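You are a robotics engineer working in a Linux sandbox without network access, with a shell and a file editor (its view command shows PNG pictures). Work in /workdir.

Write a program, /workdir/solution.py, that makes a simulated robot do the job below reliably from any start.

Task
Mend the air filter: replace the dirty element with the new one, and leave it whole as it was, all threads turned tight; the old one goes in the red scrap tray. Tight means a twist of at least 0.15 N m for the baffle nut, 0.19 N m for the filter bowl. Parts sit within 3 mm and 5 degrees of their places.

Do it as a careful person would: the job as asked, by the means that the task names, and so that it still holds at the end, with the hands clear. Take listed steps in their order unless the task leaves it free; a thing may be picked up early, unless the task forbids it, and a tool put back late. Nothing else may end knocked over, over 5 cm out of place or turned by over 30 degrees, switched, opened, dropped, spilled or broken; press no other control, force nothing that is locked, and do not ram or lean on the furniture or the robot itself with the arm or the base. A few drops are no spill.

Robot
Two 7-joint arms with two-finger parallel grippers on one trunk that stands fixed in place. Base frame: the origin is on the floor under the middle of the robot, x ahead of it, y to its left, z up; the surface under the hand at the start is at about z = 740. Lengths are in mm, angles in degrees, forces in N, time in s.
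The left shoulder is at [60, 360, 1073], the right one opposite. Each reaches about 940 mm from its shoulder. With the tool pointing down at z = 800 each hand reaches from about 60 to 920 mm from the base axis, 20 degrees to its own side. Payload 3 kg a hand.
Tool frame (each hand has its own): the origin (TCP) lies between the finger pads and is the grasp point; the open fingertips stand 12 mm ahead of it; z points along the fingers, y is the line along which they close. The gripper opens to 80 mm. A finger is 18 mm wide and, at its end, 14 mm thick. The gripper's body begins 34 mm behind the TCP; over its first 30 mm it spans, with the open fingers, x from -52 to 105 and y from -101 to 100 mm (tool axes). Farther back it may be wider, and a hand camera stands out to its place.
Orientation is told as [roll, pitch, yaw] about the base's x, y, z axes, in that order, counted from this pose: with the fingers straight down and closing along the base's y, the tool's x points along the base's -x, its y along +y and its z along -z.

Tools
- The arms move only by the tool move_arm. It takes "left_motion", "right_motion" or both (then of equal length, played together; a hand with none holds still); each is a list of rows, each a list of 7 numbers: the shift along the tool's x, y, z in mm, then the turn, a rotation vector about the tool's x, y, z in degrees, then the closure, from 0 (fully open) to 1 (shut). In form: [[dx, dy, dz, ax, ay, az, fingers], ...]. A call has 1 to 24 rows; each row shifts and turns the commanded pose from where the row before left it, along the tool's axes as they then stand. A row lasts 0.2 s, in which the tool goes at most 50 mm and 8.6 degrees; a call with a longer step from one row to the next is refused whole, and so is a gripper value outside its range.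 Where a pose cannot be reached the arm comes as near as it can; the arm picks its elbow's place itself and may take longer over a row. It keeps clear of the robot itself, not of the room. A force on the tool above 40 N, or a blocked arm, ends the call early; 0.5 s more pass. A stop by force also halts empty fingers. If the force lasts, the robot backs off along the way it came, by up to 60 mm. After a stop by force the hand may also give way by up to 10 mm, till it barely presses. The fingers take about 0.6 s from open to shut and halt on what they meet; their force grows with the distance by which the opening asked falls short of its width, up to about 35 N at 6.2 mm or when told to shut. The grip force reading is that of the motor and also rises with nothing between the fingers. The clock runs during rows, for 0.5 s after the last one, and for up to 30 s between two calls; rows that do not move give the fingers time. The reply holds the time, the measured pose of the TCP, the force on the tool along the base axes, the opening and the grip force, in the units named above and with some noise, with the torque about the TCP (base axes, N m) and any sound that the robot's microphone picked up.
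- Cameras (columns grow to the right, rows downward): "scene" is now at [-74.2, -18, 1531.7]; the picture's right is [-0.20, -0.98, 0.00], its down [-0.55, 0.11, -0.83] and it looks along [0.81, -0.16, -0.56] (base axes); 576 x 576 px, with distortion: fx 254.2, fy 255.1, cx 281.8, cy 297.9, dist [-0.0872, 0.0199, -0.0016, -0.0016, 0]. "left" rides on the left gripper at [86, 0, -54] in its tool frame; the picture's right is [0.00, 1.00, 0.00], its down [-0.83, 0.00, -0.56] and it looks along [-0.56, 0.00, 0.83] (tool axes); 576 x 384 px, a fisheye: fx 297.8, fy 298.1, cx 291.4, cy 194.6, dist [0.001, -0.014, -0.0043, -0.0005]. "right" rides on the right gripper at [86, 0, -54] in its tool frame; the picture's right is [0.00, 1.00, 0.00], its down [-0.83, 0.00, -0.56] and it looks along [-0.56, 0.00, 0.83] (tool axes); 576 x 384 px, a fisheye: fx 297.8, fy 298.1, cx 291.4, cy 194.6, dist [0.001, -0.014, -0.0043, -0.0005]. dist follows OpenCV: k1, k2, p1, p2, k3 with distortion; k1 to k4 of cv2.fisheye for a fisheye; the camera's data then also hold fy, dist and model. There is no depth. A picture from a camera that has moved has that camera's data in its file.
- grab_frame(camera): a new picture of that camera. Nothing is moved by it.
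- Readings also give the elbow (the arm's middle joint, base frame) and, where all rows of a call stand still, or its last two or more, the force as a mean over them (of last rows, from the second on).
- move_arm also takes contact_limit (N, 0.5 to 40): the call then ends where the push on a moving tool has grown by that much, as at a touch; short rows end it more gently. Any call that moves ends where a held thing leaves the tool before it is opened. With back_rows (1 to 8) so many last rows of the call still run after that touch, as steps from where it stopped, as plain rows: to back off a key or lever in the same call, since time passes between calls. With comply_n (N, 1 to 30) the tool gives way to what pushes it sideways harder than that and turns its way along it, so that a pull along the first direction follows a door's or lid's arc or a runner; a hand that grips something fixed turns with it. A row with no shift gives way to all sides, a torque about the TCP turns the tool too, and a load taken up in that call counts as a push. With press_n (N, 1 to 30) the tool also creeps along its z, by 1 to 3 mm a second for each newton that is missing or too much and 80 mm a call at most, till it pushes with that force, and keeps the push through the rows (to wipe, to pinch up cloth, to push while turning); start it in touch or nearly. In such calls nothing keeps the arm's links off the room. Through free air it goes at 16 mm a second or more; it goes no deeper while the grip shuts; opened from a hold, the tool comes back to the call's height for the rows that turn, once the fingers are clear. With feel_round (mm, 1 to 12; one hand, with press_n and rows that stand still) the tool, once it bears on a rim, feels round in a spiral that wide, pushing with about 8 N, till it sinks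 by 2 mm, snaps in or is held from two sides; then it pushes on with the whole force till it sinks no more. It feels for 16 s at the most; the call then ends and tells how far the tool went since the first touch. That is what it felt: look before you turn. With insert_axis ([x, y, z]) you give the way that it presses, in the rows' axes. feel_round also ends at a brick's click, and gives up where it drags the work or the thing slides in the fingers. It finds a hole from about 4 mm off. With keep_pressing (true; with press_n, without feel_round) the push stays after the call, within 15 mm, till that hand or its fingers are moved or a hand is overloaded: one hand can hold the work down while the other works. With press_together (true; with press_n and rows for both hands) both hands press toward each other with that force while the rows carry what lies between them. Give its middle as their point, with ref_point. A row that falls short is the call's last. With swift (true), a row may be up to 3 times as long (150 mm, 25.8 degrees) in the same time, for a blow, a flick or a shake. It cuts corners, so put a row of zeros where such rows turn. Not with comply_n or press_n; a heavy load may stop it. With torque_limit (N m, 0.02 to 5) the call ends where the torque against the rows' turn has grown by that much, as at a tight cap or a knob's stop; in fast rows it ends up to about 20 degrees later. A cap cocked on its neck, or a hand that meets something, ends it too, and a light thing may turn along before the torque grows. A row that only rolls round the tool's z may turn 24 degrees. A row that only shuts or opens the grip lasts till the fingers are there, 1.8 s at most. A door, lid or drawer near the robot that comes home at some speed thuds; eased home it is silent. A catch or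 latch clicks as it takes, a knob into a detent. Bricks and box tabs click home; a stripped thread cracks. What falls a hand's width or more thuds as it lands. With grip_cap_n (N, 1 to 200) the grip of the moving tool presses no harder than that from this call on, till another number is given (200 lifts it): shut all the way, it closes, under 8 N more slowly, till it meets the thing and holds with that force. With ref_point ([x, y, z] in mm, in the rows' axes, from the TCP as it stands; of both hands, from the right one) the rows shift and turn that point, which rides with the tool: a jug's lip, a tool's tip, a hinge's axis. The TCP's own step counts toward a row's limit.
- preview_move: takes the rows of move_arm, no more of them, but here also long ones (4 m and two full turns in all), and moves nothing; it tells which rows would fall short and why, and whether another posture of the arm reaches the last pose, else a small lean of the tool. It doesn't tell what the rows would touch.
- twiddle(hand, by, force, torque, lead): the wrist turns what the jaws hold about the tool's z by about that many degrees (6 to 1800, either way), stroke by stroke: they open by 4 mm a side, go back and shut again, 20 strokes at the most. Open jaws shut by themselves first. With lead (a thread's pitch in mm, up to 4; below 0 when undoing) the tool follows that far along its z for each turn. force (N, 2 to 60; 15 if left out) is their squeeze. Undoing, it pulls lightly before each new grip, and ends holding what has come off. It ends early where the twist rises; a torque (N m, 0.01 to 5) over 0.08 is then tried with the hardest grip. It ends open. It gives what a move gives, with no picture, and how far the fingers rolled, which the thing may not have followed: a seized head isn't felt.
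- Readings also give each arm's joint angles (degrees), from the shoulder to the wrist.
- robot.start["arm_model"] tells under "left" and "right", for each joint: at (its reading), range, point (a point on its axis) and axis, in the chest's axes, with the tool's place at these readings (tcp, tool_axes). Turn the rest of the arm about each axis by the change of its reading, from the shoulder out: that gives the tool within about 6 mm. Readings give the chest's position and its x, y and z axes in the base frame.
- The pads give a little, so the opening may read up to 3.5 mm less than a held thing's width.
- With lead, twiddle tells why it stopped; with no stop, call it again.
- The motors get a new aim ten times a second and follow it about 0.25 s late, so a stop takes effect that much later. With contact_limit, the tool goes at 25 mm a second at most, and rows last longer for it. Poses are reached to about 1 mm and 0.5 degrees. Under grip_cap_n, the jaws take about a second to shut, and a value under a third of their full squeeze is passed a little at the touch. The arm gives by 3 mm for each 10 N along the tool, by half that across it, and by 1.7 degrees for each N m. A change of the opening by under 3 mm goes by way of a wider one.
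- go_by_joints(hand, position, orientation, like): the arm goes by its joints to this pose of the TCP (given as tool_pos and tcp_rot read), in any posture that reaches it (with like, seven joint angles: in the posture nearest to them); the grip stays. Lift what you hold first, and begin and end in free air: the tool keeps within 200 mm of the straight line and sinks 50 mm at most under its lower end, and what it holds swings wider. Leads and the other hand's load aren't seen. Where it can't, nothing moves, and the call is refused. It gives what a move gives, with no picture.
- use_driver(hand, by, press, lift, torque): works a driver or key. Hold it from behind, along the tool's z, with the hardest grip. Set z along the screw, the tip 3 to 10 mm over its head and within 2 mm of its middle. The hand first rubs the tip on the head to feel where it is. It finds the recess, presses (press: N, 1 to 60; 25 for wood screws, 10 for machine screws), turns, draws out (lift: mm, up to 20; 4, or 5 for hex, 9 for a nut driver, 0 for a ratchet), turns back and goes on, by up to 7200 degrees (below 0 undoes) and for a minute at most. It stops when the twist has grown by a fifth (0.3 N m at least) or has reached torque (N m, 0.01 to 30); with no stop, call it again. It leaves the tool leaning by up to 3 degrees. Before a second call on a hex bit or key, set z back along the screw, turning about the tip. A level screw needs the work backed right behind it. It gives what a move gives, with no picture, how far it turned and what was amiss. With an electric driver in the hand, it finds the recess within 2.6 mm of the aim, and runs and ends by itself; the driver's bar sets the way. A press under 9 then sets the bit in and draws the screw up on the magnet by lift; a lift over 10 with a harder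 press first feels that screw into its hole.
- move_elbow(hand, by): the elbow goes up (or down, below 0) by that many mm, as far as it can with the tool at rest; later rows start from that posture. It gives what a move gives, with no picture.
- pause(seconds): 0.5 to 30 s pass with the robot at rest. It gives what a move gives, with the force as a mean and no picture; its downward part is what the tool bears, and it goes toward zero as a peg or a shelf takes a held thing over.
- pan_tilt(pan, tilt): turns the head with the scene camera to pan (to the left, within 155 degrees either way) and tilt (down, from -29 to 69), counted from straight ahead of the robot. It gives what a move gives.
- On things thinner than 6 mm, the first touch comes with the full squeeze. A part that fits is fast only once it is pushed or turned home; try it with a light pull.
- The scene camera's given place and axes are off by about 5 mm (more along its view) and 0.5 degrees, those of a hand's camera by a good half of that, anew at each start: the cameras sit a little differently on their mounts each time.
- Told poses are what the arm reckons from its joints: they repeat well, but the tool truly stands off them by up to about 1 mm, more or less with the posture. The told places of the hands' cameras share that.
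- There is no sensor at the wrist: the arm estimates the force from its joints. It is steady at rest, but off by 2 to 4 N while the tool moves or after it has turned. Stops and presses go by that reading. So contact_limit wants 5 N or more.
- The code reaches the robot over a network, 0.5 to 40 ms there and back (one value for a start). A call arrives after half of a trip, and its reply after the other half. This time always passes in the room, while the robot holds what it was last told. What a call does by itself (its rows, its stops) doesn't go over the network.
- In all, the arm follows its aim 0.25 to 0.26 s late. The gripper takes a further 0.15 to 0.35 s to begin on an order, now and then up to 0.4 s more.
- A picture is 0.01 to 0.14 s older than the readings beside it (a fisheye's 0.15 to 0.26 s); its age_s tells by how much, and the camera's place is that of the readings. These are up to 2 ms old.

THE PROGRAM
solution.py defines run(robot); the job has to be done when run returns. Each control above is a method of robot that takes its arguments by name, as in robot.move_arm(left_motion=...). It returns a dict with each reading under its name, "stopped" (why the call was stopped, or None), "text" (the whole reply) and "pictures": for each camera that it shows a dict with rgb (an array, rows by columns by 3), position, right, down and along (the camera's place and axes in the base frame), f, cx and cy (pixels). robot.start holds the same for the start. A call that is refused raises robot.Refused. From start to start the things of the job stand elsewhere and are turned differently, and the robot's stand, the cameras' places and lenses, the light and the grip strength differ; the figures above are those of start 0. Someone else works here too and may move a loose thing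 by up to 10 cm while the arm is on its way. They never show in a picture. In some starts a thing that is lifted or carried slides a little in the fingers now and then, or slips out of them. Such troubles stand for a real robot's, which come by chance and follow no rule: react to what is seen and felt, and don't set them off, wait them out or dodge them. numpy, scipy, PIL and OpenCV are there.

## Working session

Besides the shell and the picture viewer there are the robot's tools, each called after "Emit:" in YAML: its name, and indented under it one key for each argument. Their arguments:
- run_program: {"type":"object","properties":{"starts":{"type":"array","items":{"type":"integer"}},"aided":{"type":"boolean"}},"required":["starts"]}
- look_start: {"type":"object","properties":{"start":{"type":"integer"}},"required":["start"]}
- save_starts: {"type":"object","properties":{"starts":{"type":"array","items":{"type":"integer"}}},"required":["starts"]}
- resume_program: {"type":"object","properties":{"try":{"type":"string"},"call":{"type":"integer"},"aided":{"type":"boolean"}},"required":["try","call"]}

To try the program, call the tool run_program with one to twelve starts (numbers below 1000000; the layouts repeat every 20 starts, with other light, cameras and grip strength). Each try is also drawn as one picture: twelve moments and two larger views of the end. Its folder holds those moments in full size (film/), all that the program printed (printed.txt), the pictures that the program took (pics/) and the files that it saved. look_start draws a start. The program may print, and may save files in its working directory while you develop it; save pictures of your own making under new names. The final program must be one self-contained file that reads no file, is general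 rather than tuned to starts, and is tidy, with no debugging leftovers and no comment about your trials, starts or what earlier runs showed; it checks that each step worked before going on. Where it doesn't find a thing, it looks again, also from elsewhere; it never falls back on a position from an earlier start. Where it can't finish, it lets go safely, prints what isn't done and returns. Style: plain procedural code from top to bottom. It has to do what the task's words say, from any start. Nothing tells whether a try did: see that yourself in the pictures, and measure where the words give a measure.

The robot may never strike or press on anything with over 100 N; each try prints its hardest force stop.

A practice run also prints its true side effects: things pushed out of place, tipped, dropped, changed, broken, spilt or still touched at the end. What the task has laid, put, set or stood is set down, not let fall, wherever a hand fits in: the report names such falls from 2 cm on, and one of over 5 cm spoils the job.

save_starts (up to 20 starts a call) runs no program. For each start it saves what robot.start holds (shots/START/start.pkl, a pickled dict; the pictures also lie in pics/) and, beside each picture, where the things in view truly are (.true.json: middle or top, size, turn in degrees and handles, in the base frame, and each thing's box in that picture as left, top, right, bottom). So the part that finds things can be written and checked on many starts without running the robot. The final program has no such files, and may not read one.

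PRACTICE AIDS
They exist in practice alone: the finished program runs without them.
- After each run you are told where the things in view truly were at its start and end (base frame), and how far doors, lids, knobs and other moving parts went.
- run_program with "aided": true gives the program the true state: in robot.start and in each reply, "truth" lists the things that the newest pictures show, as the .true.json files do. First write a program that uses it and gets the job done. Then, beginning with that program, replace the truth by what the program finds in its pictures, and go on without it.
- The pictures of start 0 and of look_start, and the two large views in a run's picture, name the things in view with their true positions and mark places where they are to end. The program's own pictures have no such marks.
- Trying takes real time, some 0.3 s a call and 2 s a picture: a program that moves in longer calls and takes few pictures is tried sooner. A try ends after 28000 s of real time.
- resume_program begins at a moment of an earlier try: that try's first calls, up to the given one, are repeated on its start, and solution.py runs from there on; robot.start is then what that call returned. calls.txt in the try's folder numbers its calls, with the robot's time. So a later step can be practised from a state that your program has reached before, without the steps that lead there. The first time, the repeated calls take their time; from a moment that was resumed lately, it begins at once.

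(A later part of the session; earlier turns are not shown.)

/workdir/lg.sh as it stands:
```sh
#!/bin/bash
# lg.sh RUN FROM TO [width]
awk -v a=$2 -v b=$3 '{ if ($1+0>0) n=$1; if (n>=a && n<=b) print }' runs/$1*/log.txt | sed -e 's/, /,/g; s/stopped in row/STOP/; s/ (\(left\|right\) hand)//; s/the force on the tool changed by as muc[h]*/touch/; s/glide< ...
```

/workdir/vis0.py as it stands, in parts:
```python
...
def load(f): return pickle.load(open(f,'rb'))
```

```bash
cd /workdir && ./lg.sh 019_start25 150 250 200 | grep -v ' pic '
```

```text
150 230.0 l travel<gob [514.4,-40.2,915.9] [0.1,0.1,-9.7] F [-0.6,-0.6,-0.6] Tz -0.15 w 56.4 j7 34.5 ('baf',514,-40,748,-135,0) (653,60,-90) 
153 232.3 l gob [514.2,-39.6,801.2] [-0.2,0.0,-9.8] F [-1.5,-1.2,1.4] Tz 0.01 w 56.4 j7 36.0 ('baf',514,-40,748,-135,0) (653,60,-90) 
156 234.9 l gob [513.3,-39.9,791.2] [0.3,0.0,-9.7] F [-0.3,-0.8,1.4] Tz -0.11 w 56.4 j7 36.6 ('baf',514,-40,748,-135,0) (653,60,-90) 
157 236.3 l feel_down<gob [513.4,-40.1,772.5] [-0.2,0.0,-9.8] F [-1.2,1.2,0.1] Tz 0.08 w 56.4 j7 36.5 ('baf',514,-40,748,-135,0) (653,60,-90) 
158 237.8 l feel_down<gob [513.3,-40.0,757.8] [-0.2,0.0,-9.8] F [0.5,-1.5,-1.1] Tz 0.05 w 56.4 j7 36.6 ('baf',514,-40,748,-135,0) (653,60,-90) 
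159 239.4 l fing<gob [513.3,-39.8,757.8] [0.2,0.0,-10.2] F [1.1,-0.8,-1.2] Tz -0.05 w 25.5 j7 36.5 ('baf',514,-40,748,-135,0) (653,60,-90) 
160 242.1 l lift [513.3,-39.9,893.4] [0.2,0.0,-10.2] F [0.4,-1.5,-1.0] Tz -0.05 w 25.5 j7 34.6 ('baf',514,-40,884,-135,0) (653,60,-90) 
161 243.6 l travel<hover [652.7,60.4,891.9] [-0.2,0.0,0.2] F [-0.7,-0.1,-1.0] Tz -0.02 w 25.5 j7 28.2 ('baf',653,60,882,-124,0) (653,60,-90) 
164 245.4 l roll_to<start_thread<screw_on [653.7,61.0,892.0] [-0.2,-0.1,6.8] F [-1.0,-1.2,-2.3] Tz -0.2 w 25.5 j7 34.2 ('baf',654,61,882,-118,0) (653,60,-90) 
165 246.7 l feel_down<seek_seat [653.3,59.8,873.4] [-0.1,0.0,7.2] F [0.2,0.7,2.0] Tz 0.21 w 25.5 j7 34.8 ('baf',653,60,863,-117,0) (653,60,-90) 
166 248.1 l feel_down<seek_seat [652.7,60.2,866.9] [-0.1,0.0,7.2] F [0.4,-0.4,0.1] Tz -0.01 w 25.5 j7 34.8 ('baf',653,60,857,-117,0) (653,60,-90) ['STOP 4: touch']
167 250.4 l turn_part<start_thread<screw_on [653.7,60.8,866.6] [-0.1,-0.2,-143.0] F [-0.2,3.8,-0.1] Tz 0.13 w 25.5 j7 -101.9 ('baf',653,60,857,93,0) (653,60,-90) 
168 251.7 l comes_free<start_thread<screw_on [653.7,60.8,866.6] [0.0,-0.2,-143.0] F [-1.8,0.7,-1.4] Tz 0.01 w 25.5 j7 -101.9 ('baf',653,60,857,93,0) (653,60,-90) ['STOP 4: touch']
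169 252.8 l fing<regrip<screw_on [654.9,60.7,866.3] [0.0,-0.2,-143.0] F [0.3,0.1,-0.7] Tz 0.03 w 41.4 j7 -102.0 ('baf',653,60,857,93,0) (653,60,-90) 
170 255.2 l roll_to<regrip<screw_on [653.8,59.9,866.4] [0.3,0.1,54.3] F [-5.2,-3.2,0.0] Tz -0.43 w 41.4 j7 77.7 ('baf',653,60,857,93,0) (653,60,-90) 
171 255.9 l regrip<screw_on [654.0,60.2,866.8] [-0.2,-0.1,54.2] F [-4.4,-3.4,1.1] Tz -0.3 w 41.4 j7 77.7 ('baf',653,60,857,93,0) (653,60,-90) 
172 257.6 l fing<regrip<screw_on [653.6,60.8,866.7] [0.0,-0.2,54.2] F [-7.8,-2.6,2.2] Tz -0.32 w 25.5 j7 77.8 ('baf',653,60,857,93,0) (653,60,-90) 
173 260.9 l turn_part<screw_on<pif [652.7,60.6,865.8] [-0.1,-0.2,149.2] F [-6.1,1.7,1.6] Tz 0.06 w 25.5 j7 -163.4 ('baf',653,60,856,-173,0) (653,60,-90) 
174 262.4 l fing<regrip<screw_on [652.6,60.6,865.8] [0.0,-0.1,149.3] F [-0.5,0.7,-0.9] Tz 0.08 w 42.3 j7 -163.3 ('baf',653,60,856,-173,0) (653,60,-90) 
175 265.1 l roll_to<regrip<screw_on [654.2,60.8,865.4] [-0.5,0.1,47.8] F [-4.6,-2.6,0.5] Tz -0.24 w 42.3 j7 71.5 ('baf',653,60,856,-173,0) (653,60,-90) 
176 265.9 l regrip<screw_on [653.1,59.6,865.7] [0.3,0.1,47.5] F [-4.6,-2.9,0.0] Tz -0.31 w 42.3 j7 71.6 ('baf',653,60,856,-173,0) (653,60,-90) 
177 267.0 l fing<regrip<screw_on [652.8,59.8,865.8] [0.3,0.1,47.4] F [-5.9,-1.5,0.0] Tz -0.31 w 25.5 j7 71.6 ('baf',653,60,856,-173,0) (653,60,-90) 
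178 270.3 l turn_part<screw_on<pif [653.6,60.2,864.9] [-0.3,-0.2,142.6] F [-0.7,1.7,-2.2] Tz 0.0 w 25.2 j7 -169.3 ('baf',653,60,855,-77,0) (653,60,-90) 
179 271.4 l fing<regrip<screw_on [653.6,60.1,864.9] [-0.3,-0.2,142.1] F [-0.9,1.2,-2.0] Tz -0.03 w 42.3 j7 -169.8 ('baf',653,60,855,-77,0) (653,60,-90) 
180 274.3 l roll_to<regrip<screw_on [653.1,61.0,864.6] [0.4,0.1,47.6] F [-3.6,-2.4,-0.4] Tz -0.35 w 42.3 j7 71.7 ('baf',653,60,855,-77,0) (653,60,-90) 
181 275.1 l regrip<screw_on [653.7,58.9,865.5] [0.1,-0.4,47.2] F [-3.9,-2.4,-0.8] Tz -0.34 w 42.3 j7 71.8 ('baf',653,60,855,-77,0) (653,60,-90) 
182 276.7 l fing<regrip<screw_on [653.0,59.9,865.4] [0.0,-0.1,47.3] F [-8.6,0.2,1.3] Tz -0.41 w 25.5 j7 71.5 ('baf',653,60,855,-77,0) (653,60,-90) 
183 280.0 l turn_part<screw_on<pif [653.5,60.1,864.6] [-0.2,0.1,142.2] F [-1.3,4.2,0.3] Tz 0.03 w 25.5 j7 -169.6 ('baf',653,60,854,18,0) (653,60,-90) 
184 281.1 l fing<regrip<screw_on [653.8,59.0,863.7] [-0.2,0.1,142.3] F [0.7,1.9,-2.5] Tz 0.04 w 42.6 j7 -169.5 ('baf',653,60,854,18,0) (653,60,-90) 
185 284.1 l roll_to<regrip<screw_on [654.3,60.0,864.4] [-0.1,-0.4,47.1] F [-4.5,-2.3,1.7] Tz -0.27 w 42.6 j7 71.4 ('baf',653,60,854,18,0) (653,60,-90) 
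186 284.8 l regrip<screw_on [653.2,58.8,864.1] [0.2,0.1,46.8] F [-3.8,-2.7,0.8] Tz -0.23 w 42.6 j7 71.0 ('baf',653,60,854,18,0) (653,60,-90) 
187 286.4 l fing<regrip<screw_on [652.5,59.5,863.9] [0.5,0.1,46.9] F [-6.4,-1.0,1.5] Tz -0.2 w 25.5 j7 71.1 ('baf',653,60,854,18,0) (653,60,-90) 
188 289.7 l turn_part<screw_on<pif [654.0,59.6,863.2] [-0.1,0.0,141.7] F [2.4,3.5,0.1] Tz -0.03 w 25.5 j7 -170.1 ('baf',653,60,854,112,0) (653,60,-90) 
189 290.9 l fing<regrip<screw_on [652.8,59.4,863.0] [0.0,0.0,141.7] F [1.2,2.0,-0.4] Tz -0.08 w 42.6 j7 -170.0 ('baf',653,60,854,112,0) (653,60,-90) 
190 293.8 l roll_to<regrip<screw_on [653.2,59.2,863.1] [-0.2,0.3,47.4] F [-5.2,-2.8,-0.5] Tz -0.22 w 42.6 j7 71.2 ('baf',653,60,854,112,0) (653,60,-90) 
191 294.5 l regrip<screw_on [652.9,60.3,863.2] [0.2,-0.1,46.5] F [-4.5,-2.5,0.2] Tz -0.2 w 42.6 j7 70.8 ('baf',653,60,854,112,0) (653,60,-90) 
192 295.6 l fing<regrip<screw_on [652.9,60.2,863.1] [0.2,-0.1,46.5] F [-4.3,-2.6,-0.1] Tz -0.19 w 25.5 j7 70.8 ('baf',653,60,854,112,0) (653,60,-90) 
193 298.9 l turn_part<screw_on<pif [653.4,60.2,862.1] [-0.3,-0.3,141.8] F [-0.7,2.5,0.6] Tz 0.06 w 25.5 j7 -170.0 ('baf',653,60,853,-152,0) (653,60,-90) 
194 300.1 l fing<regrip<screw_on [653.4,60.2,862.2] [-0.3,-0.3,141.8] F [-0.7,1.5,0.4] Tz 0.1 w 41.4 j7 -169.9 ('baf',653,60,853,-153,0) (653,60,-90) 
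195 303.1 l roll_to<regrip<screw_on [653.4,59.4,862.0] [-0.1,-0.1,46.9] F [-5.6,-3.5,1.4] Tz -0.24 w 41.4 j7 71.0 ('baf',653,60,853,-153,0) (653,60,-90) 
196 303.8 l regrip<screw_on [653.5,60.9,863.1] [0.3,0.3,46.7] F [-5.7,-3.4,0.6] Tz -0.27 w 41.4 j7 70.6 ('baf',653,60,853,-153,0) (653,60,-90) 
197 305.4 l fing<regrip<screw_on [653.7,60.8,863.0] [0.2,0.2,46.7] F [-4.6,-3.8,0.1] Tz -0.26 w 25.5 j7 70.6 ('baf',653,60,853,-152,0) (653,60,-90) 
198 308.8 l turn_part<screw_on<pif [652.9,60.6,862.0] [-0.3,-0.4,141.7] F [-1.9,-0.1,0.2] Tz 0.06 w 25.5 j7 -170.1 ('baf',653,60,852,-57,0) (653,60,-90) 
199 309.9 l fing<regrip<screw_on [652.9,60.8,862.0] [0.1,0.0,141.7] F [-1.1,0.2,0.3] Tz 0.07 w 41.7 j7 -170.2 ('baf',653,60,852,-57,0) (653,60,-90) 
200 312.8 l roll_to<regrip<screw_on [653.1,61.4,861.9] [0.4,0.1,47.3] F [-4.8,-2.2,-0.3] Tz -0.18 w 41.7 j7 71.2 ('baf',653,60,852,-57,0) (653,60,-90) 
201 313.5 l regrip<screw_on [653.0,59.5,862.5] [-0.1,-0.2,46.6] F [-4.8,-2.7,-0.2] Tz -0.35 w 41.7 j7 70.9 ('baf',653,60,852,-57,0) (653,60,-90) 
202 315.3 l fing<regrip<screw_on [653.0,60.2,862.1] [0.1,-0.1,46.7] F [-9.3,-0.9,1.8] Tz -0.24 w 25.5 j7 70.8 ('baf',653,60,852,-57,0) (653,60,-90) 
203 318.6 l turn_part<screw_on<pif [653.3,60.2,861.4] [-0.1,0.0,142.1] F [-2.8,2.8,1.7] Tz -0.05 w 25.5 j7 -169.6 ('baf',653,60,851,39,0) (653,60,-90) 
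204 319.7 l fing<regrip<screw_on [653.6,59.5,860.9] [-0.1,0.0,141.6] F [-0.4,0.5,-1.0] Tz -0.12 w 42.3 j7 -170.0 ('baf',653,60,851,38,0) (653,60,-90) 
205 322.7 l roll_to<regrip<screw_on [653.8,59.8,861.5] [0.1,-0.1,47.2] F [-4.8,-3.1,-0.2] Tz -0.29 w 42.3 j7 71.3 ('baf',653,60,851,38,0) (653,60,-90) 
206 323.4 l regrip<screw_on [653.3,59.8,861.3] [-0.3,0.2,46.9] F [-4.3,-2.8,-0.1] Tz -0.29 w 42.3 j7 70.6 ('baf',653,60,851,38,0) (653,60,-90) 
207 325.0 l fing<regrip<screw_on [653.2,60.1,861.1] [-0.1,0.2,46.9] F [-5.3,-1.2,0.6] Tz -0.23 w 25.5 j7 70.7 ('baf',653,60,851,38,0) (653,60,-90) 
208 328.3 l turn_part<screw_on<pif [653.7,60.2,859.3] [0.0,0.2,142.0] F [-0.8,0.4,-0.8] Tz 0.12 w 25.2 j7 -169.7 ('baf',653,60,851,-144,0) (653,60,-91) 
209 329.3 l fing<regrip<tighten [653.5,60.3,859.6] [0.0,0.2,141.9] F [-0.7,1.5,-1.0] Tz 0.04 w 42.3 j7 -169.7 ('baf',653,60,851,-144,0) (653,60,-91) 
210 332.2 l roll_to<regrip<tighten [653.6,60.2,859.6] [-0.2,-0.1,47.0] F [-5.8,-3.5,-0.2] Tz -0.26 w 42.3 j7 71.0 ('baf',653,60,851,-144,0) (653,60,-91) 
211 332.9 l regrip<tighten [653.5,60.0,861.4] [0.0,0.3,46.6] F [-4.6,-3.5,0.9] Tz -0.32 w 42.3 j7 70.4 ('baf',653,60,851,-144,0) (653,60,-91) 
212 334.5 l fing<regrip<tighten [653.3,60.2,861.4] [0.0,0.3,46.6] F [-7.5,-2.4,2.4] Tz -0.33 w 25.5 j7 70.3 ('baf',653,60,851,-144,0) (653,60,-91) 
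213 335.4 l mean_twist<tighten<screw_on [653.2,60.1,861.4] [0.1,0.3,38.1] F [-4.9,-1.7,0.9] Tz 0.05 w 25.5 j7 62.7 ('baf',653,60,851,-144,0) (653,60,-91) 
214 336.4 l mean_twist<tighten<screw_on [653.0,60.1,861.4] [0.1,0.2,28.9] F [-5.2,-2.1,1.6] Tz -0.07 w 25.5 j7 54.5 ('baf',653,60,851,-144,0) (653,60,-91) 
215 337.3 l mean_twist<tighten<screw_on [653.3,60.2,861.4] [0.1,0.2,20.0] F [-4.3,-3.2,0.0] Tz -0.11 w 25.5 j7 46.4 ('baf',653,60,851,-144,0) (653,60,-91) 
216 338.2 l mean_twist<tighten<screw_on [653.4,60.3,861.4] [0.1,0.1,11.0] F [-5.2,-1.9,-0.7] Tz -0.06 w 25.5 j7 38.2 ('baf',653,60,851,-144,0) (653,60,-91) 
217 339.1 l mean_twist<tighten<screw_on [653.7,60.3,861.4] [0.1,0.1,2.1] F [-2.3,-0.8,-0.2] Tz 0.07 w 25.5 j7 30.2 ('baf',653,60,851,-144,0) (653,60,-91) 
218 340.1 l mean_twist<tighten<screw_on [653.0,60.3,861.3] [0.2,0.1,-6.9] F [-4.2,-1.2,-0.7] Tz 0.05 w 25.5 j7 22.2 ('baf',653,60,851,-144,0) (653,60,-91) 
219 341.0 l mean_twist<tighten<screw_on [653.1,60.4,861.3] [-0.1,0.0,-16.1] F [-3.8,-0.1,0.4] Tz -0.03 w 25.5 j7 13.6 ('baf',653,60,851,-144,0) (653,60,-91) 
220 341.9 l mean_twist<tighten<screw_on [653.2,60.4,861.3] [-0.1,0.1,-25.1] F [-2.7,0.7,0.0] Tz 0.07 w 25.5 j7 5.4 ('baf',653,60,851,-145,0) (653,60,-91) 
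221 342.8 l mean_twist<tighten<screw_on [653.5,60.2,861.3] [0.0,0.1,-34.0] F [-1.7,-0.4,-0.7] Tz 0.01 w 25.5 j7 -2.5 ('baf',653,60,851,-145,0) (653,60,-91) 
222 343.7 l mean_twist<tighten<screw_on [653.4,60.2,861.3] [0.0,0.0,-43.1] F [-2.1,-0.1,-0.6] Tz -0.07 w 25.5 j7 -10.7 ('baf',653,60,851,-145,0) (653,60,-91) 
223 344.7 l mean_twist<tighten<screw_on [653.4,60.2,861.3] [0.1,0.1,-52.3] F [-0.9,-0.3,-1.4] Tz 0.22 w 25.8 j7 -19.0 ('baf',653,60,851,-145,0) (653,60,-91) 
224 345.6 l fing<tighten<screw_on [653.4,60.2,861.3] [0.1,0.1,-52.3] F [-1.4,-0.6,-1.5] Tz -0.04 w 41.7 j7 -19.0 ('baf',653,60,851,-145,0) (653,60,-91) 
225 346.5 l mean_twist<tighten<screw_on [653.2,60.0,861.3] [0.1,0.1,-61.5] F [-1.0,0.0,-0.7] Tz -0.02 w 41.7 j7 -27.4 ('baf',653,60,851,-145,0) (653,60,-91) 
226 347.4 l mean_twist<tighten<screw_on [653.1,59.9,861.3] [0.1,0.1,-70.2] F [-1.1,0.3,-0.1] Tz 0.0 w 41.7 j7 -35.2 ('baf',653,60,851,-145,0) (653,60,-91) 
227 348.4 l mean_twist<tighten<screw_on [653.2,59.7,861.4] [0.1,-0.3,-79.4] F [-1.7,-0.7,-0.8] Tz 0.05 w 41.7 j7 -43.8 ('baf',653,60,851,-145,0) (653,60,-91) 
228 349.3 l mean_twist<tighten<screw_on [653.0,59.8,861.5] [0.1,-0.3,-88.3] F [-1.4,0.4,-1.6] Tz 0.04 w 41.7 j7 -51.8 ('baf',653,60,851,-145,0) (653,60,-91) 
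229 350.2 l mean_twist<tighten<screw_on [653.2,60.0,861.8] [0.1,-0.2,-97.4] F [-0.1,1.4,-1.2] Tz 0.02 w 41.7 j7 -60.2 ('baf',653,60,851,-145,0) (653,60,-91) 
230 351.1 l mean_twist<tighten<screw_on [653.2,59.9,861.3] [0.2,-0.2,-106.5] F [-0.8,1.3,-1.2] Tz 0.11 w 41.7 j7 -68.4 ('baf',653,60,851,-145,0) (653,60,-91) 
231 352.0 l mean_twist<tighten<screw_on [653.1,60.4,861.5] [0.2,-0.1,-115.3] F [-0.1,1.3,0.4] Tz -0.02 w 41.7 j7 -76.4 ('baf',653,60,851,-145,0) (653,60,-91) 
232 352.9 l mean_twist<tighten<screw_on [652.7,59.9,861.4] [0.2,-0.1,-124.5] F [0.2,1.3,-0.2] Tz 0.07 w 41.7 j7 -84.6 ('baf',653,60,851,-145,0) (653,60,-91) 
233 353.9 l mean_twist<tighten<screw_on [652.9,60.1,861.7] [0.3,-0.1,-133.5] F [-0.8,1.5,-0.8] Tz 0.05 w 41.7 j7 -92.8 ('baf',653,60,851,-145,0) (653,60,-91) 
234 354.8 l mean_twist<tighten<screw_on [652.9,60.1,861.2] [0.3,-0.1,-142.5] F [0.6,-0.2,-0.6] Tz -0.03 w 41.7 j7 -101.0 ('baf',653,60,851,-145,0) (653,60,-91) 
235 355.7 l mean_twist<tighten<screw_on [652.7,60.4,861.3] [0.2,0.0,-151.4] F [-0.5,1.3,-0.6] Tz 0.01 w 41.7 j7 -109.1 ('baf',653,60,851,-145,0) (653,60,-91) 
236 356.4 l fing<regrip<tighten [652.7,59.9,861.2] [0.2,0.0,-151.4] F [-0.4,1.1,-1.0] Tz 0.06 w 41.7 j7 -109.0 ('baf',653,60,851,-145,0) (653,60,-91) 
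237 358.8 l roll_to<regrip<tighten [653.2,59.9,861.2] [-0.1,0.4,53.1] F [-4.5,-3.0,1.8] Tz -0.41 w 41.7 j7 76.2 ('baf',653,60,851,-145,0) (653,60,-91) 
238 359.5 l regrip<tighten [653.4,60.5,861.0] [0.2,-0.1,52.8] F [-5.1,-3.6,1.4] Tz -0.3 w 41.7 j7 76.3 ('baf',653,60,851,-145,0) (653,60,-91) 
239 361.1 l fing<regrip<tighten [653.4,60.5,860.9] [0.2,-0.1,52.8] F [-3.8,-3.9,1.7] Tz -0.24 w 25.5 j7 76.3 ('baf',653,60,851,-145,0) (653,60,-91) 
240 362.0 l mean_twist<tighten<screw_on [653.3,60.5,860.9] [0.2,-0.1,44.1] F [-5.0,-2.9,1.2] Tz 0.06 w 25.5 j7 68.5 ('baf',653,60,851,-145,0) (653,60,-91) 
241 362.9 l mean_twist<tighten<screw_on [653.5,60.7,860.8] [0.2,-0.1,35.0] F [-4.6,-2.7,1.1] Tz 0.15 w 25.5 j7 60.2 ('baf',653,60,851,-145,0) (653,60,-91) 
242 363.9 l mean_twist<tighten<screw_on [653.4,60.6,860.8] [0.2,-0.1,26.0] F [-5.5,-2.8,1.4] Tz 0.04 w 25.5 j7 52.2 ('baf',653,60,851,-145,0) (653,60,-91) 
243 364.8 l mean_twist<tighten<screw_on [653.6,60.6,860.8] [0.3,-0.2,16.9] F [-3.1,-2.5,0.8] Tz -0.01 w 25.8 j7 44.0 ('baf',653,60,851,-145,0) (653,60,-91) 
244 365.7 l mean_twist<tighten<screw_on [653.5,60.5,860.8] [0.3,-0.2,7.9] F [-5.4,-0.5,1.3] Tz -0.07 w 25.5 j7 35.8 ('baf',653,60,851,-145,0) (653,60,-91) 
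245 366.6 l mean_twist<tighten<screw_on [653.7,60.5,860.8] [0.3,-0.2,-0.9] F [-2.5,-1.9,-0.1] Tz 0.08 w 25.5 j7 27.8 ('baf',653,60,851,-145,0) (653,60,-91) 
246 367.6 l mean_twist<tighten<screw_on [653.8,60.4,860.8] [0.2,0.2,-10.0] F [-2.1,-0.5,0.4] Tz 0.08 w 25.5 j7 19.3 ('baf',653,60,851,-145,0) (653,60,-91) 
247 368.5 l mean_twist<tighten<screw_on [653.9,60.4,860.9] [0.2,0.0,-19.2] F [-1.6,-1.8,-0.1] Tz 0.0 w 25.5 j7 11.1 ('baf',653,60,851,-145,0) (653,60,-91) 
248 369.4 l mean_twist<tighten<screw_on [653.9,60.2,860.9] [0.2,0.0,-27.9] F [-2.2,-1.5,-1.2] Tz 0.08 w 25.5 j7 3.2 ('baf',653,60,851,-145,0) (653,60,-91) 
249 370.3 l mean_twist<tighten<screw_on [653.9,60.2,860.9] [0.2,0.0,-36.9] F [-2.5,-1.4,-1.4] Tz -0.04 w 25.5 j7 -4.9 ('baf',653,60,851,-146,0) (653,60,-91) 
250 371.2 l mean_twist<tighten<screw_on [653.8,60.1,860.9] [0.1,0.0,-45.7] F [-2.8,-1.1,-1.1] Tz 0.28 w 25.5 j7 -13.0 ('baf',653,60,851,-146,0) (653,60,-91) 
```

```bash
cd /workdir && for r in 21 25 31 36; do echo == $r; grep -E 'roll_to<regrip| glide<regrip' runs/019_start$r/log.txt | sed -E "s/^([0-9]+) [0-9.]+ (.) .*Tz ([-0-9.]+) w ([0-9.]+) j7 ([-0-9]+).*/\2\5:\3/" | tr '\n' ' '; echo; done; ./lg.sh 019_start36 0 12 260
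```

```text
== 21
r76:-0.15 r76:-0.17 r75:-0.12 r75:-0.05 r75:-0.03 r75:0.15 r75:0.01 r75:-0.03 r75:0.06 r75:0.07 r75:-0.07 r75:0.03 r75:0.13 r75:0.06 r75:0.08 r75:0.15 r75:0.02 r75:0.03 l77:-0.54 l76:-0.5 l72:-0.48 l72:-0.4 l71:-0.52 l71:-0.69 l71:-0.54 l71:-0.47 l71:-0.53 l70:-0.62 l71:-0.45 l72:-0.57 l71:-0.58 l70:-0.53 l71:-0.45 l71:-0.5 l71:-0.52 l70:-0.52 l76:-0.47 l76:-0.52 l76:-0.46 l76:-0.37 l76:-0.44 l76:-0.49 
== 25
l-161:0.06 l-162:0.02 l-162:0.02 l-162:0.07 l-160:-0.08 l-160:-0.07 l-159:0.02 l-159:-0.07 l-160:-0.08 l-160:-0.14 l-159:-0.11 l-159:-0.13 l-160:-0.18 l-160:-0.11 l-161:-0.03 l-160:-0.03 l-161:-0.05 l-160:-0.07 l77:-0.43 l77:-0.3 l71:-0.24 l71:-0.31 l71:-0.35 l71:-0.34 l71:-0.27 l71:-0.23 l71:-0.22 l70:-0.2 l71:-0.24 l70:-0.27 l71:-0.18 l70:-0.35 l71:-0.29 l70:-0.29 l71:-0.26 l70:-0.32 l76:-0.41 l76:-0.3 l76:-0.37 l76:-0.32 l77:-0.32 l76:-0.18 
== 31
l-168:0.0 l-169:0.09 l-170:0.05 l-170:0.08 l-166:0.04 l-166:0.08 l-166:-0.05 l-166:-0.03 l-167:-0.13 l-167:0.0 l-167:0.08 l-166:-0.08 l-166:0.01 l-166:0.0 l-166:0.13 l-166:0.14 l-167:-0.01 l-167:0.04 l80:0.61 l80:0.54 l76:0.62 l76:0.59 l76:0.47 l76:0.49 l76:0.56 l76:0.52 l76:0.51 l76:0.6 l76:0.62 l75:0.65 l77:0.58 l76:0.52 l76:0.44 l76:0.44 l76:0.66 l76:0.67 l81:0.48 l80:0.4 l78:0.45 l78:0.37 l78:0.59 l78:0.58 l78:0.4 l78:0.38 
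== 36
r77:0.0 r76:0.0 r76:0.06 r76:0.05 r76:0.05 r76:0.06 r74:-0.04 r74:-0.03 r75:0.07 r74:0.03 r75:0.03 r75:0.14 r75:-0.04 r75:-0.02 r76:0.11 r75:0.07 r75:0.07 r75:0.06 r-171:0.11 r-170:0.16 r-166:0.02 r-166:0.0 r-166:0.02 r-165:-0.01 r-165:-0.02 r-165:0.01 r-165:0.02 r-165:0.09 r-165:0.13 r-165:0.13 r-165:-0.06 r-165:0.07 r-165:0.02 r-164:0.14 r-165:-0.06 r-165:0.09 r-169:-0.12 r-168:-0.09 r-167:0.05 r-167:0.09 r-168:-0.12 r-167:-0.08 r-168:-0.15 r-167:-0.1 
1 1.6 r travel<stand_aside [449.3,-450.5,1030.6] [0.1,0.0,0.1] F [-0.5,-0.7,-0.7] Tz 0.08 w 80.1 j7 -10.4   
2 4.2 l travel<stand_aside [450.4,449.4,1030.2] [-0.2,-0.1,0.1] F [-0.2,-1.3,-1.3] Tz 0.0 w 80.1 j7 -8.5 ('new',658,46,758,167,0)  
3 6.7 r travel<lfa [570.4,-699.3,1031.2] [0.1,0.1,0.1] F [-0.8,1.0,-1.2] Tz -0.03 w 80.1 j7 -37.5 ('new',658,46,758,167,0)  ['STOP 10: the force on the tool passed its limit']
5 pic look<lfa<search<survey [748. -90.   0.] [ 625.2 -730.1  740. ]
6 8.6 r travel<lfa [604.5,-684.3,1029.7] [0.4,0.2,0.0] F [-1.6,-0.8,-0.2] Tz 0.02 w 80.1 j7 -35.2 ('new',658,46,758,167,0)  
8 pic look<lfa<search<survey [748. -90.   0.] [ 625.2 -730.1  740. ]
9 14.6 r travel<lfa [640.5,63.7,1030.1] [-0.1,-0.2,-0.3] F [1.8,-1.4,0.0] Tz 0.08 w 80.1 j7 39.1 ('new',658,46,758,167,0) (753,-90,-90) 
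11 pic look<lfa<search<survey [748. -90.   0.] [ 625.2 -730.1  740. ]
12 16.8 r travel<lfa [630.5,148.8,1030.1] [0.0,-0.1,0.1] F [0.0,-2.0,-0.4] Tz 0.21 w 80.1 j7 44.1 ('new',658,46,758,167,0) (753,-90,-90) 
```

```bash
cd /workdir && ./lg.sh 019_start21 140 182 220 | grep -v ' pic '; ls runs/019_start21 | head -30; ls runs/019_start36/film
```

```text
142 209.9 l roll_to<travel<calibrate [652.9,58.9,929.8] [-0.3,-0.1,179.7] F [-3.1,4.1,2.1] Tz 0.28 w 56.0 j7 -135.2 ('new',600,409,758,-154,0) (653,60,-90) 
143 210.6 l travel<calibrate [652.9,59.9,930.5] [0.2,-0.1,-179.9] F [-2.1,6.9,2.4] Tz 0.37 w 56.0 j7 -135.2 ('new',600,409,758,-154,0) (653,60,-90) 
146 213.9 l roll_to<travel<gob [652.8,59.7,929.7] [-0.2,0.1,0.9] F [-1.5,1.2,-0.9] Tz 0.01 w 56.0 j7 32.2 ('new',600,409,758,-154,0) (653,60,-90) 
147 216.2 l travel<gob [603.6,405.6,915.6] [0.1,-0.1,-0.9] F [-1.7,0.9,0.4] Tz 0.04 w 56.0 j7 -4.9 ('new',600,409,758,-154,0) (653,60,-90) 
150 219.0 l gob [598.6,405.4,820.9] [-0.2,-0.1,-0.8] F [-1.5,0.3,-0.3] Tz 0.09 w 56.0 j7 -3.2 ('new',600,409,758,-154,0) (653,60,-90) 
153 221.9 l gob [599.8,409.7,810.8] [-0.2,0.0,-0.8] F [-0.7,0.4,0.0] Tz 0.11 w 56.0 j7 -3.7 ('new',600,409,758,-154,0) (653,60,-90) 
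154 223.6 l feel_down<gob [599.6,410.0,783.6] [0.3,0.1,-0.8] F [-0.3,0.6,0.3] Tz -0.07 w 56.0 j7 -2.6 ('new',600,409,758,-154,0) (653,60,-90) 
155 225.5 l feel_down<gob [599.7,409.5,771.5] [-0.1,0.1,-0.7] F [-0.5,0.1,-0.2] Tz 0.14 w 55.8 j7 -2.9 ('new',600,409,758,-154,0) (653,60,-90) ['STOP 6: touch']
156 226.7 l fing<let_go [599.6,409.4,771.4] [0.0,0.1,-0.7] F [-1.0,0.5,-1.0] Tz 0.12 w 51.8 j7 -2.8 ('new',600,409,758,-154,0) (653,60,-90) 
157 228.4 l let_go [599.5,409.8,914.4] [0.0,-0.1,-0.7] F [0.5,0.7,0.2] Tz -0.11 w 51.8 j7 -4.9 ('new',600,409,758,-154,0) (653,60,-90) 
158 229.8 l travel<lfa [578.4,365.0,1030.0] [-0.1,-0.1,-0.1] F [-0.2,0.3,-0.5] Tz 0.0 w 51.8 j7 -1.0 ('new',600,409,758,-154,0) (653,60,-90) 
161 231.9 l travel<lfa [579.7,454.7,1030.1] [-0.2,0.0,-0.2] F [-0.7,0.2,-0.5] Tz -0.09 w 51.8 j7 -10.8 ('new',600,409,758,-154,0)  
164 235.4 l travel<gob [600.2,408.9,915.2] [0.2,-0.1,-40.1] F [-1.5,2.7,1.5] Tz 0.18 w 55.8 j7 -43.9 ('new',600,409,758,-154,0) (653,60,-90) 
167 238.1 l gob [599.2,409.6,821.0] [-0.2,0.2,-39.8] F [-0.2,2.0,1.3] Tz 0.16 w 55.8 j7 -42.3 ('new',600,409,758,-154,0) (653,60,-90) 
170 240.8 l gob [599.4,409.5,810.9] [0.2,-0.1,-39.8] F [-0.3,2.7,2.1] Tz 0.16 w 55.8 j7 -42.1 ('new',600,409,758,-154,0) (653,60,-90) 
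171 242.5 l feel_down<gob [600.6,409.7,782.2] [-0.2,0.3,-39.8] F [-1.4,-0.6,-1.7] Tz -0.05 w 55.8 j7 -41.8 ('new',600,409,758,-154,0) (653,60,-90) 
172 244.0 l feel_down<gob [599.4,410.3,768.1] [0.2,-0.1,-39.8] F [0.7,-0.4,0.7] Tz 0.22 w 55.8 j7 -41.6 ('new',600,409,758,-154,0) (653,60,-90) 
173 245.8 l fing<gob [599.4,410.4,768.1] [0.2,-0.1,-39.8] F [1.2,-0.1,0.3] Tz 0.18 w 25.3 j7 -41.6 ('new',600,410,758,-154,0) (653,60,-90) 
174 248.1 l lift [598.2,410.3,903.1] [0.1,-0.1,-39.8] F [2.4,-0.6,-0.3] Tz -0.13 w 25.3 j7 -43.6 ('new',599,410,893,-154,0) (653,60,-90) 
175 250.4 l travel<hover [654.1,60.6,904.9] [0.1,0.2,-0.1] F [0.8,-2.2,0.2] Tz -0.12 w 25.3 j7 29.9 ('new',655,61,894,-114,0) (653,60,-90) 
178 254.1 l feel_down<seek_seat [654.0,59.9,867.1] [0.0,0.3,-0.2] F [1.5,-0.3,-1.1] Tz 0.01 w 25.3 j7 30.1 ('new',654,60,857,-114,1) (653,60,-90) ['STOP 10: touch']
179 260.2 l seek_seat<pif [652.6,60.1,835.4] [0.4,-1.1,0.0] F [1.7,-1.1,0.0] Tz -0.02 w 25.3 j7 31.5 ('new',653,60,825,-114,2) (653,60,-90) ['the left tool went since the first touch: [-1.3,0.1,-31.6]','STOP 2: it sank a
180 261.3 l feel_down<seek_seat [652.6,59.8,835.5] [0.2,-0.5,0.0] F [-1.2,1.7,1.6] Tz -0.03 w 25.3 j7 31.1 ('new',653,60,825,-114,2) (653,60,-90) ['STOP 3: touch']
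181 262.4 l fing<let_go<pif [652.6,59.8,835.4] [0.2,-0.5,0.0] F [-1.2,1.0,0.3] Tz -0.05 w 52.3 j7 31.1 ('new',653,60,825,-115,0) (653,60,-90) 
182 263.7 l let_go<pif [652.4,59.5,915.0] [0.2,-0.1,0.0] F [-1.1,1.4,-1.1] Tz -0.17 w 52.3 j7 30.1 ('new',653,60,825,-115,0) (653,60,-90) 
calls.txt
film
film.png
job_003.pkl
job_006.pkl
job_010.pkl
job_013.pkl
job_016.pkl
job_019.pkl
job_023.pkl
job_027.pkl
job_031.pkl
job_034.pkl
job_035.pkl
job_036.pkl
job_038.pkl
job_041.pkl
job_043.pkl
job_046.pkl
job_050.pkl
job_054.pkl
job_055.pkl
job_056.pkl
job_060.pkl
job_063.pkl
job_064.pkl
job_066.pkl
job_069.pkl
job_071.pkl
job_074.pkl
00_0s.png
01_30s.png
02_56s.png
03_81s.png
04_106s.png
05_136s.png
06_165s.png
07_204s.png
08_255s.png
09_315s.png
10_393s.png
11_472s.png
```

```bash
cd /workdir && ls runs/019_start36/pics | head -8; ls shots | head -50 | tr '\n' ' '; python3 - <<'E'
import json,glob,numpy as np
for s in range(20):
    T={}
    for f in glob.glob(f'shots/{s}/pics/*.true.json')+glob.glob(f'shots/{s}/*.true.json'):
        d=json.load(open(f)); d=d.get('things',d) if isinstance(d,dict) else d
        for x in d:
            if 'centre' in x: T[x['name']]=x
    print(s,{k[:12]:[int(a) for a in v['centre'][:2]] for k,v in T.items() if any(w in k for w in ('head','new','scrap'))})
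print(T.keys())
E
```

```text
000_left.json
000_left.png
000_right.json
000_right.png
000_scene.json
000_scene.png
006_right.json
006_right.png
0 1 10 11 12 13 14 15 16 17 18 19 2 3 4 5 6 7 8 9 0 {'new element': [623, 138], 'red scrap tr': [626, -281], 'filter head': [653, -40]}
1 {'new element': [600, 409], 'red scrap tr': [665, -178], 'filter head': [653, 60]}
2 {'new element': [646, 321], 'red scrap tr': [594, -219], 'filter head': [603, 10]}
3 {'new element': [422, 283], 'red scrap tr': [568, -187], 'filter head': [603, 110]}
4 {'new element': [437, 86], 'red scrap tr': [606, -305], 'filter head': [603, -40]}
5 {'new element': [671, 180], 'red scrap tr': [608, -148], 'filter head': [653, 60]}
6 {'new element': [517, 157], 'red scrap tr': [570, -193], 'filter head': [603, 60]}
7 {'new element': [406, 256], 'red scrap tr': [605, -195], 'filter head': [603, 60]}
8 {'new element': [699, 128], 'red scrap tr': [722, -262], 'filter head': [703, 10]}
9 {'new element': [726, 193], 'red scrap tr': [599, -332], 'filter head': [603, -90]}
10 {'new element': [448, 116], 'red scrap tr': [579, -244], 'filter head': [603, -40]}
11 {'new element': [687, 171], 'red scrap tr': [725, -196], 'filter head': [753, 60]}
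12 {'new element': [638, 194], 'filter head': [753, 110], 'red scrap tr': [708, -173]}
13 {'new element': [490, 167], 'red scrap tr': [683, -213], 'filter head': [703, 10]}
14 {'new element': [650, 50], 'red scrap tr': [605, -314], 'filter head': [653, -90]}
15 {'new element': [523, 26], 'red scrap tr': [583, -372], 'filter head': [603, -90]}
16 {'new element': [658, 45], 'filter head': [753, -90], 'red scrap tr': [719, -336]}
17 {'new element': [666, 257], 'red scrap tr': [655, -206], 'filter head': [653, 10]}
18 {'new element': [634, 190], 'red scrap tr': [618, -371], 'filter head': [653, -90]}
19 {'new element': [587, 155], 'red scrap tr': [672, -368], 'filter head': [703, -90]}
dict_keys(['new element', 'baffle nut', 'filter bowl', 'dirty element', 'red scrap tray', 'white spares tray', 'filter head', 'orange t-shirt', 'leaflet'])
```

View /workdir/runs/019_start36/film.png

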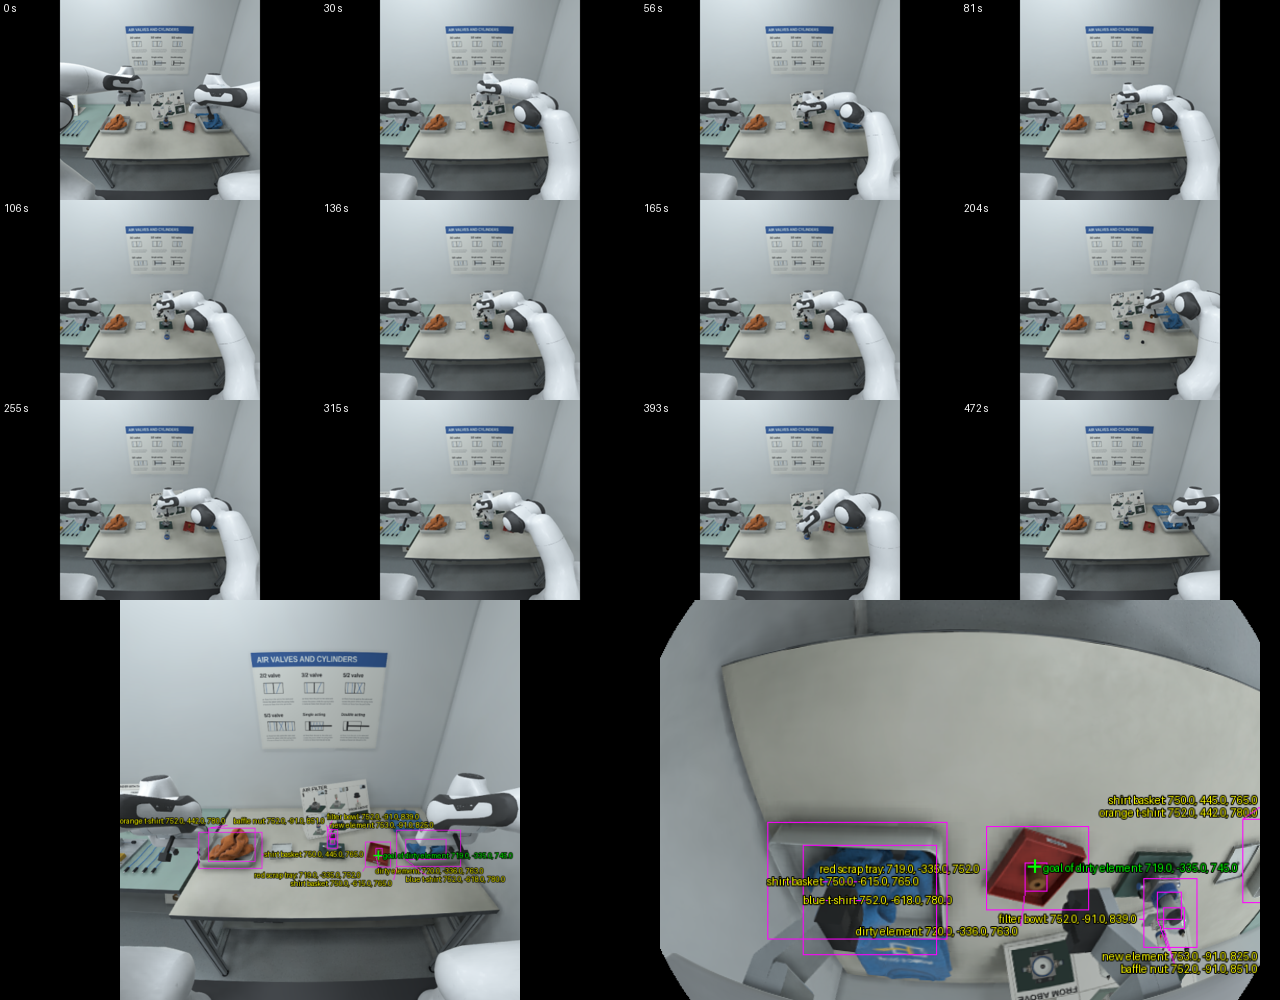

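```bash
cd /workdir && python3 - <<'E'
from PIL import Image, ImageDraw
import glob
W=320
M=Image.new('RGB',(W*5,230*4))
for s in range(20):
    f=glob.glob(f'shots/{s}/pics/*scene.png')[0]
    im=Image.open(f).convert('RGB').crop((0,100,576,514)).resize((W,230))
    ImageDraw.Draw(im).text((3,3),str(s),fill=(255,0,0))
    M.paste(im,(s%5*W,s//5*230))
M.save('pics/walls.png')
E
```

```text
(no output)
```

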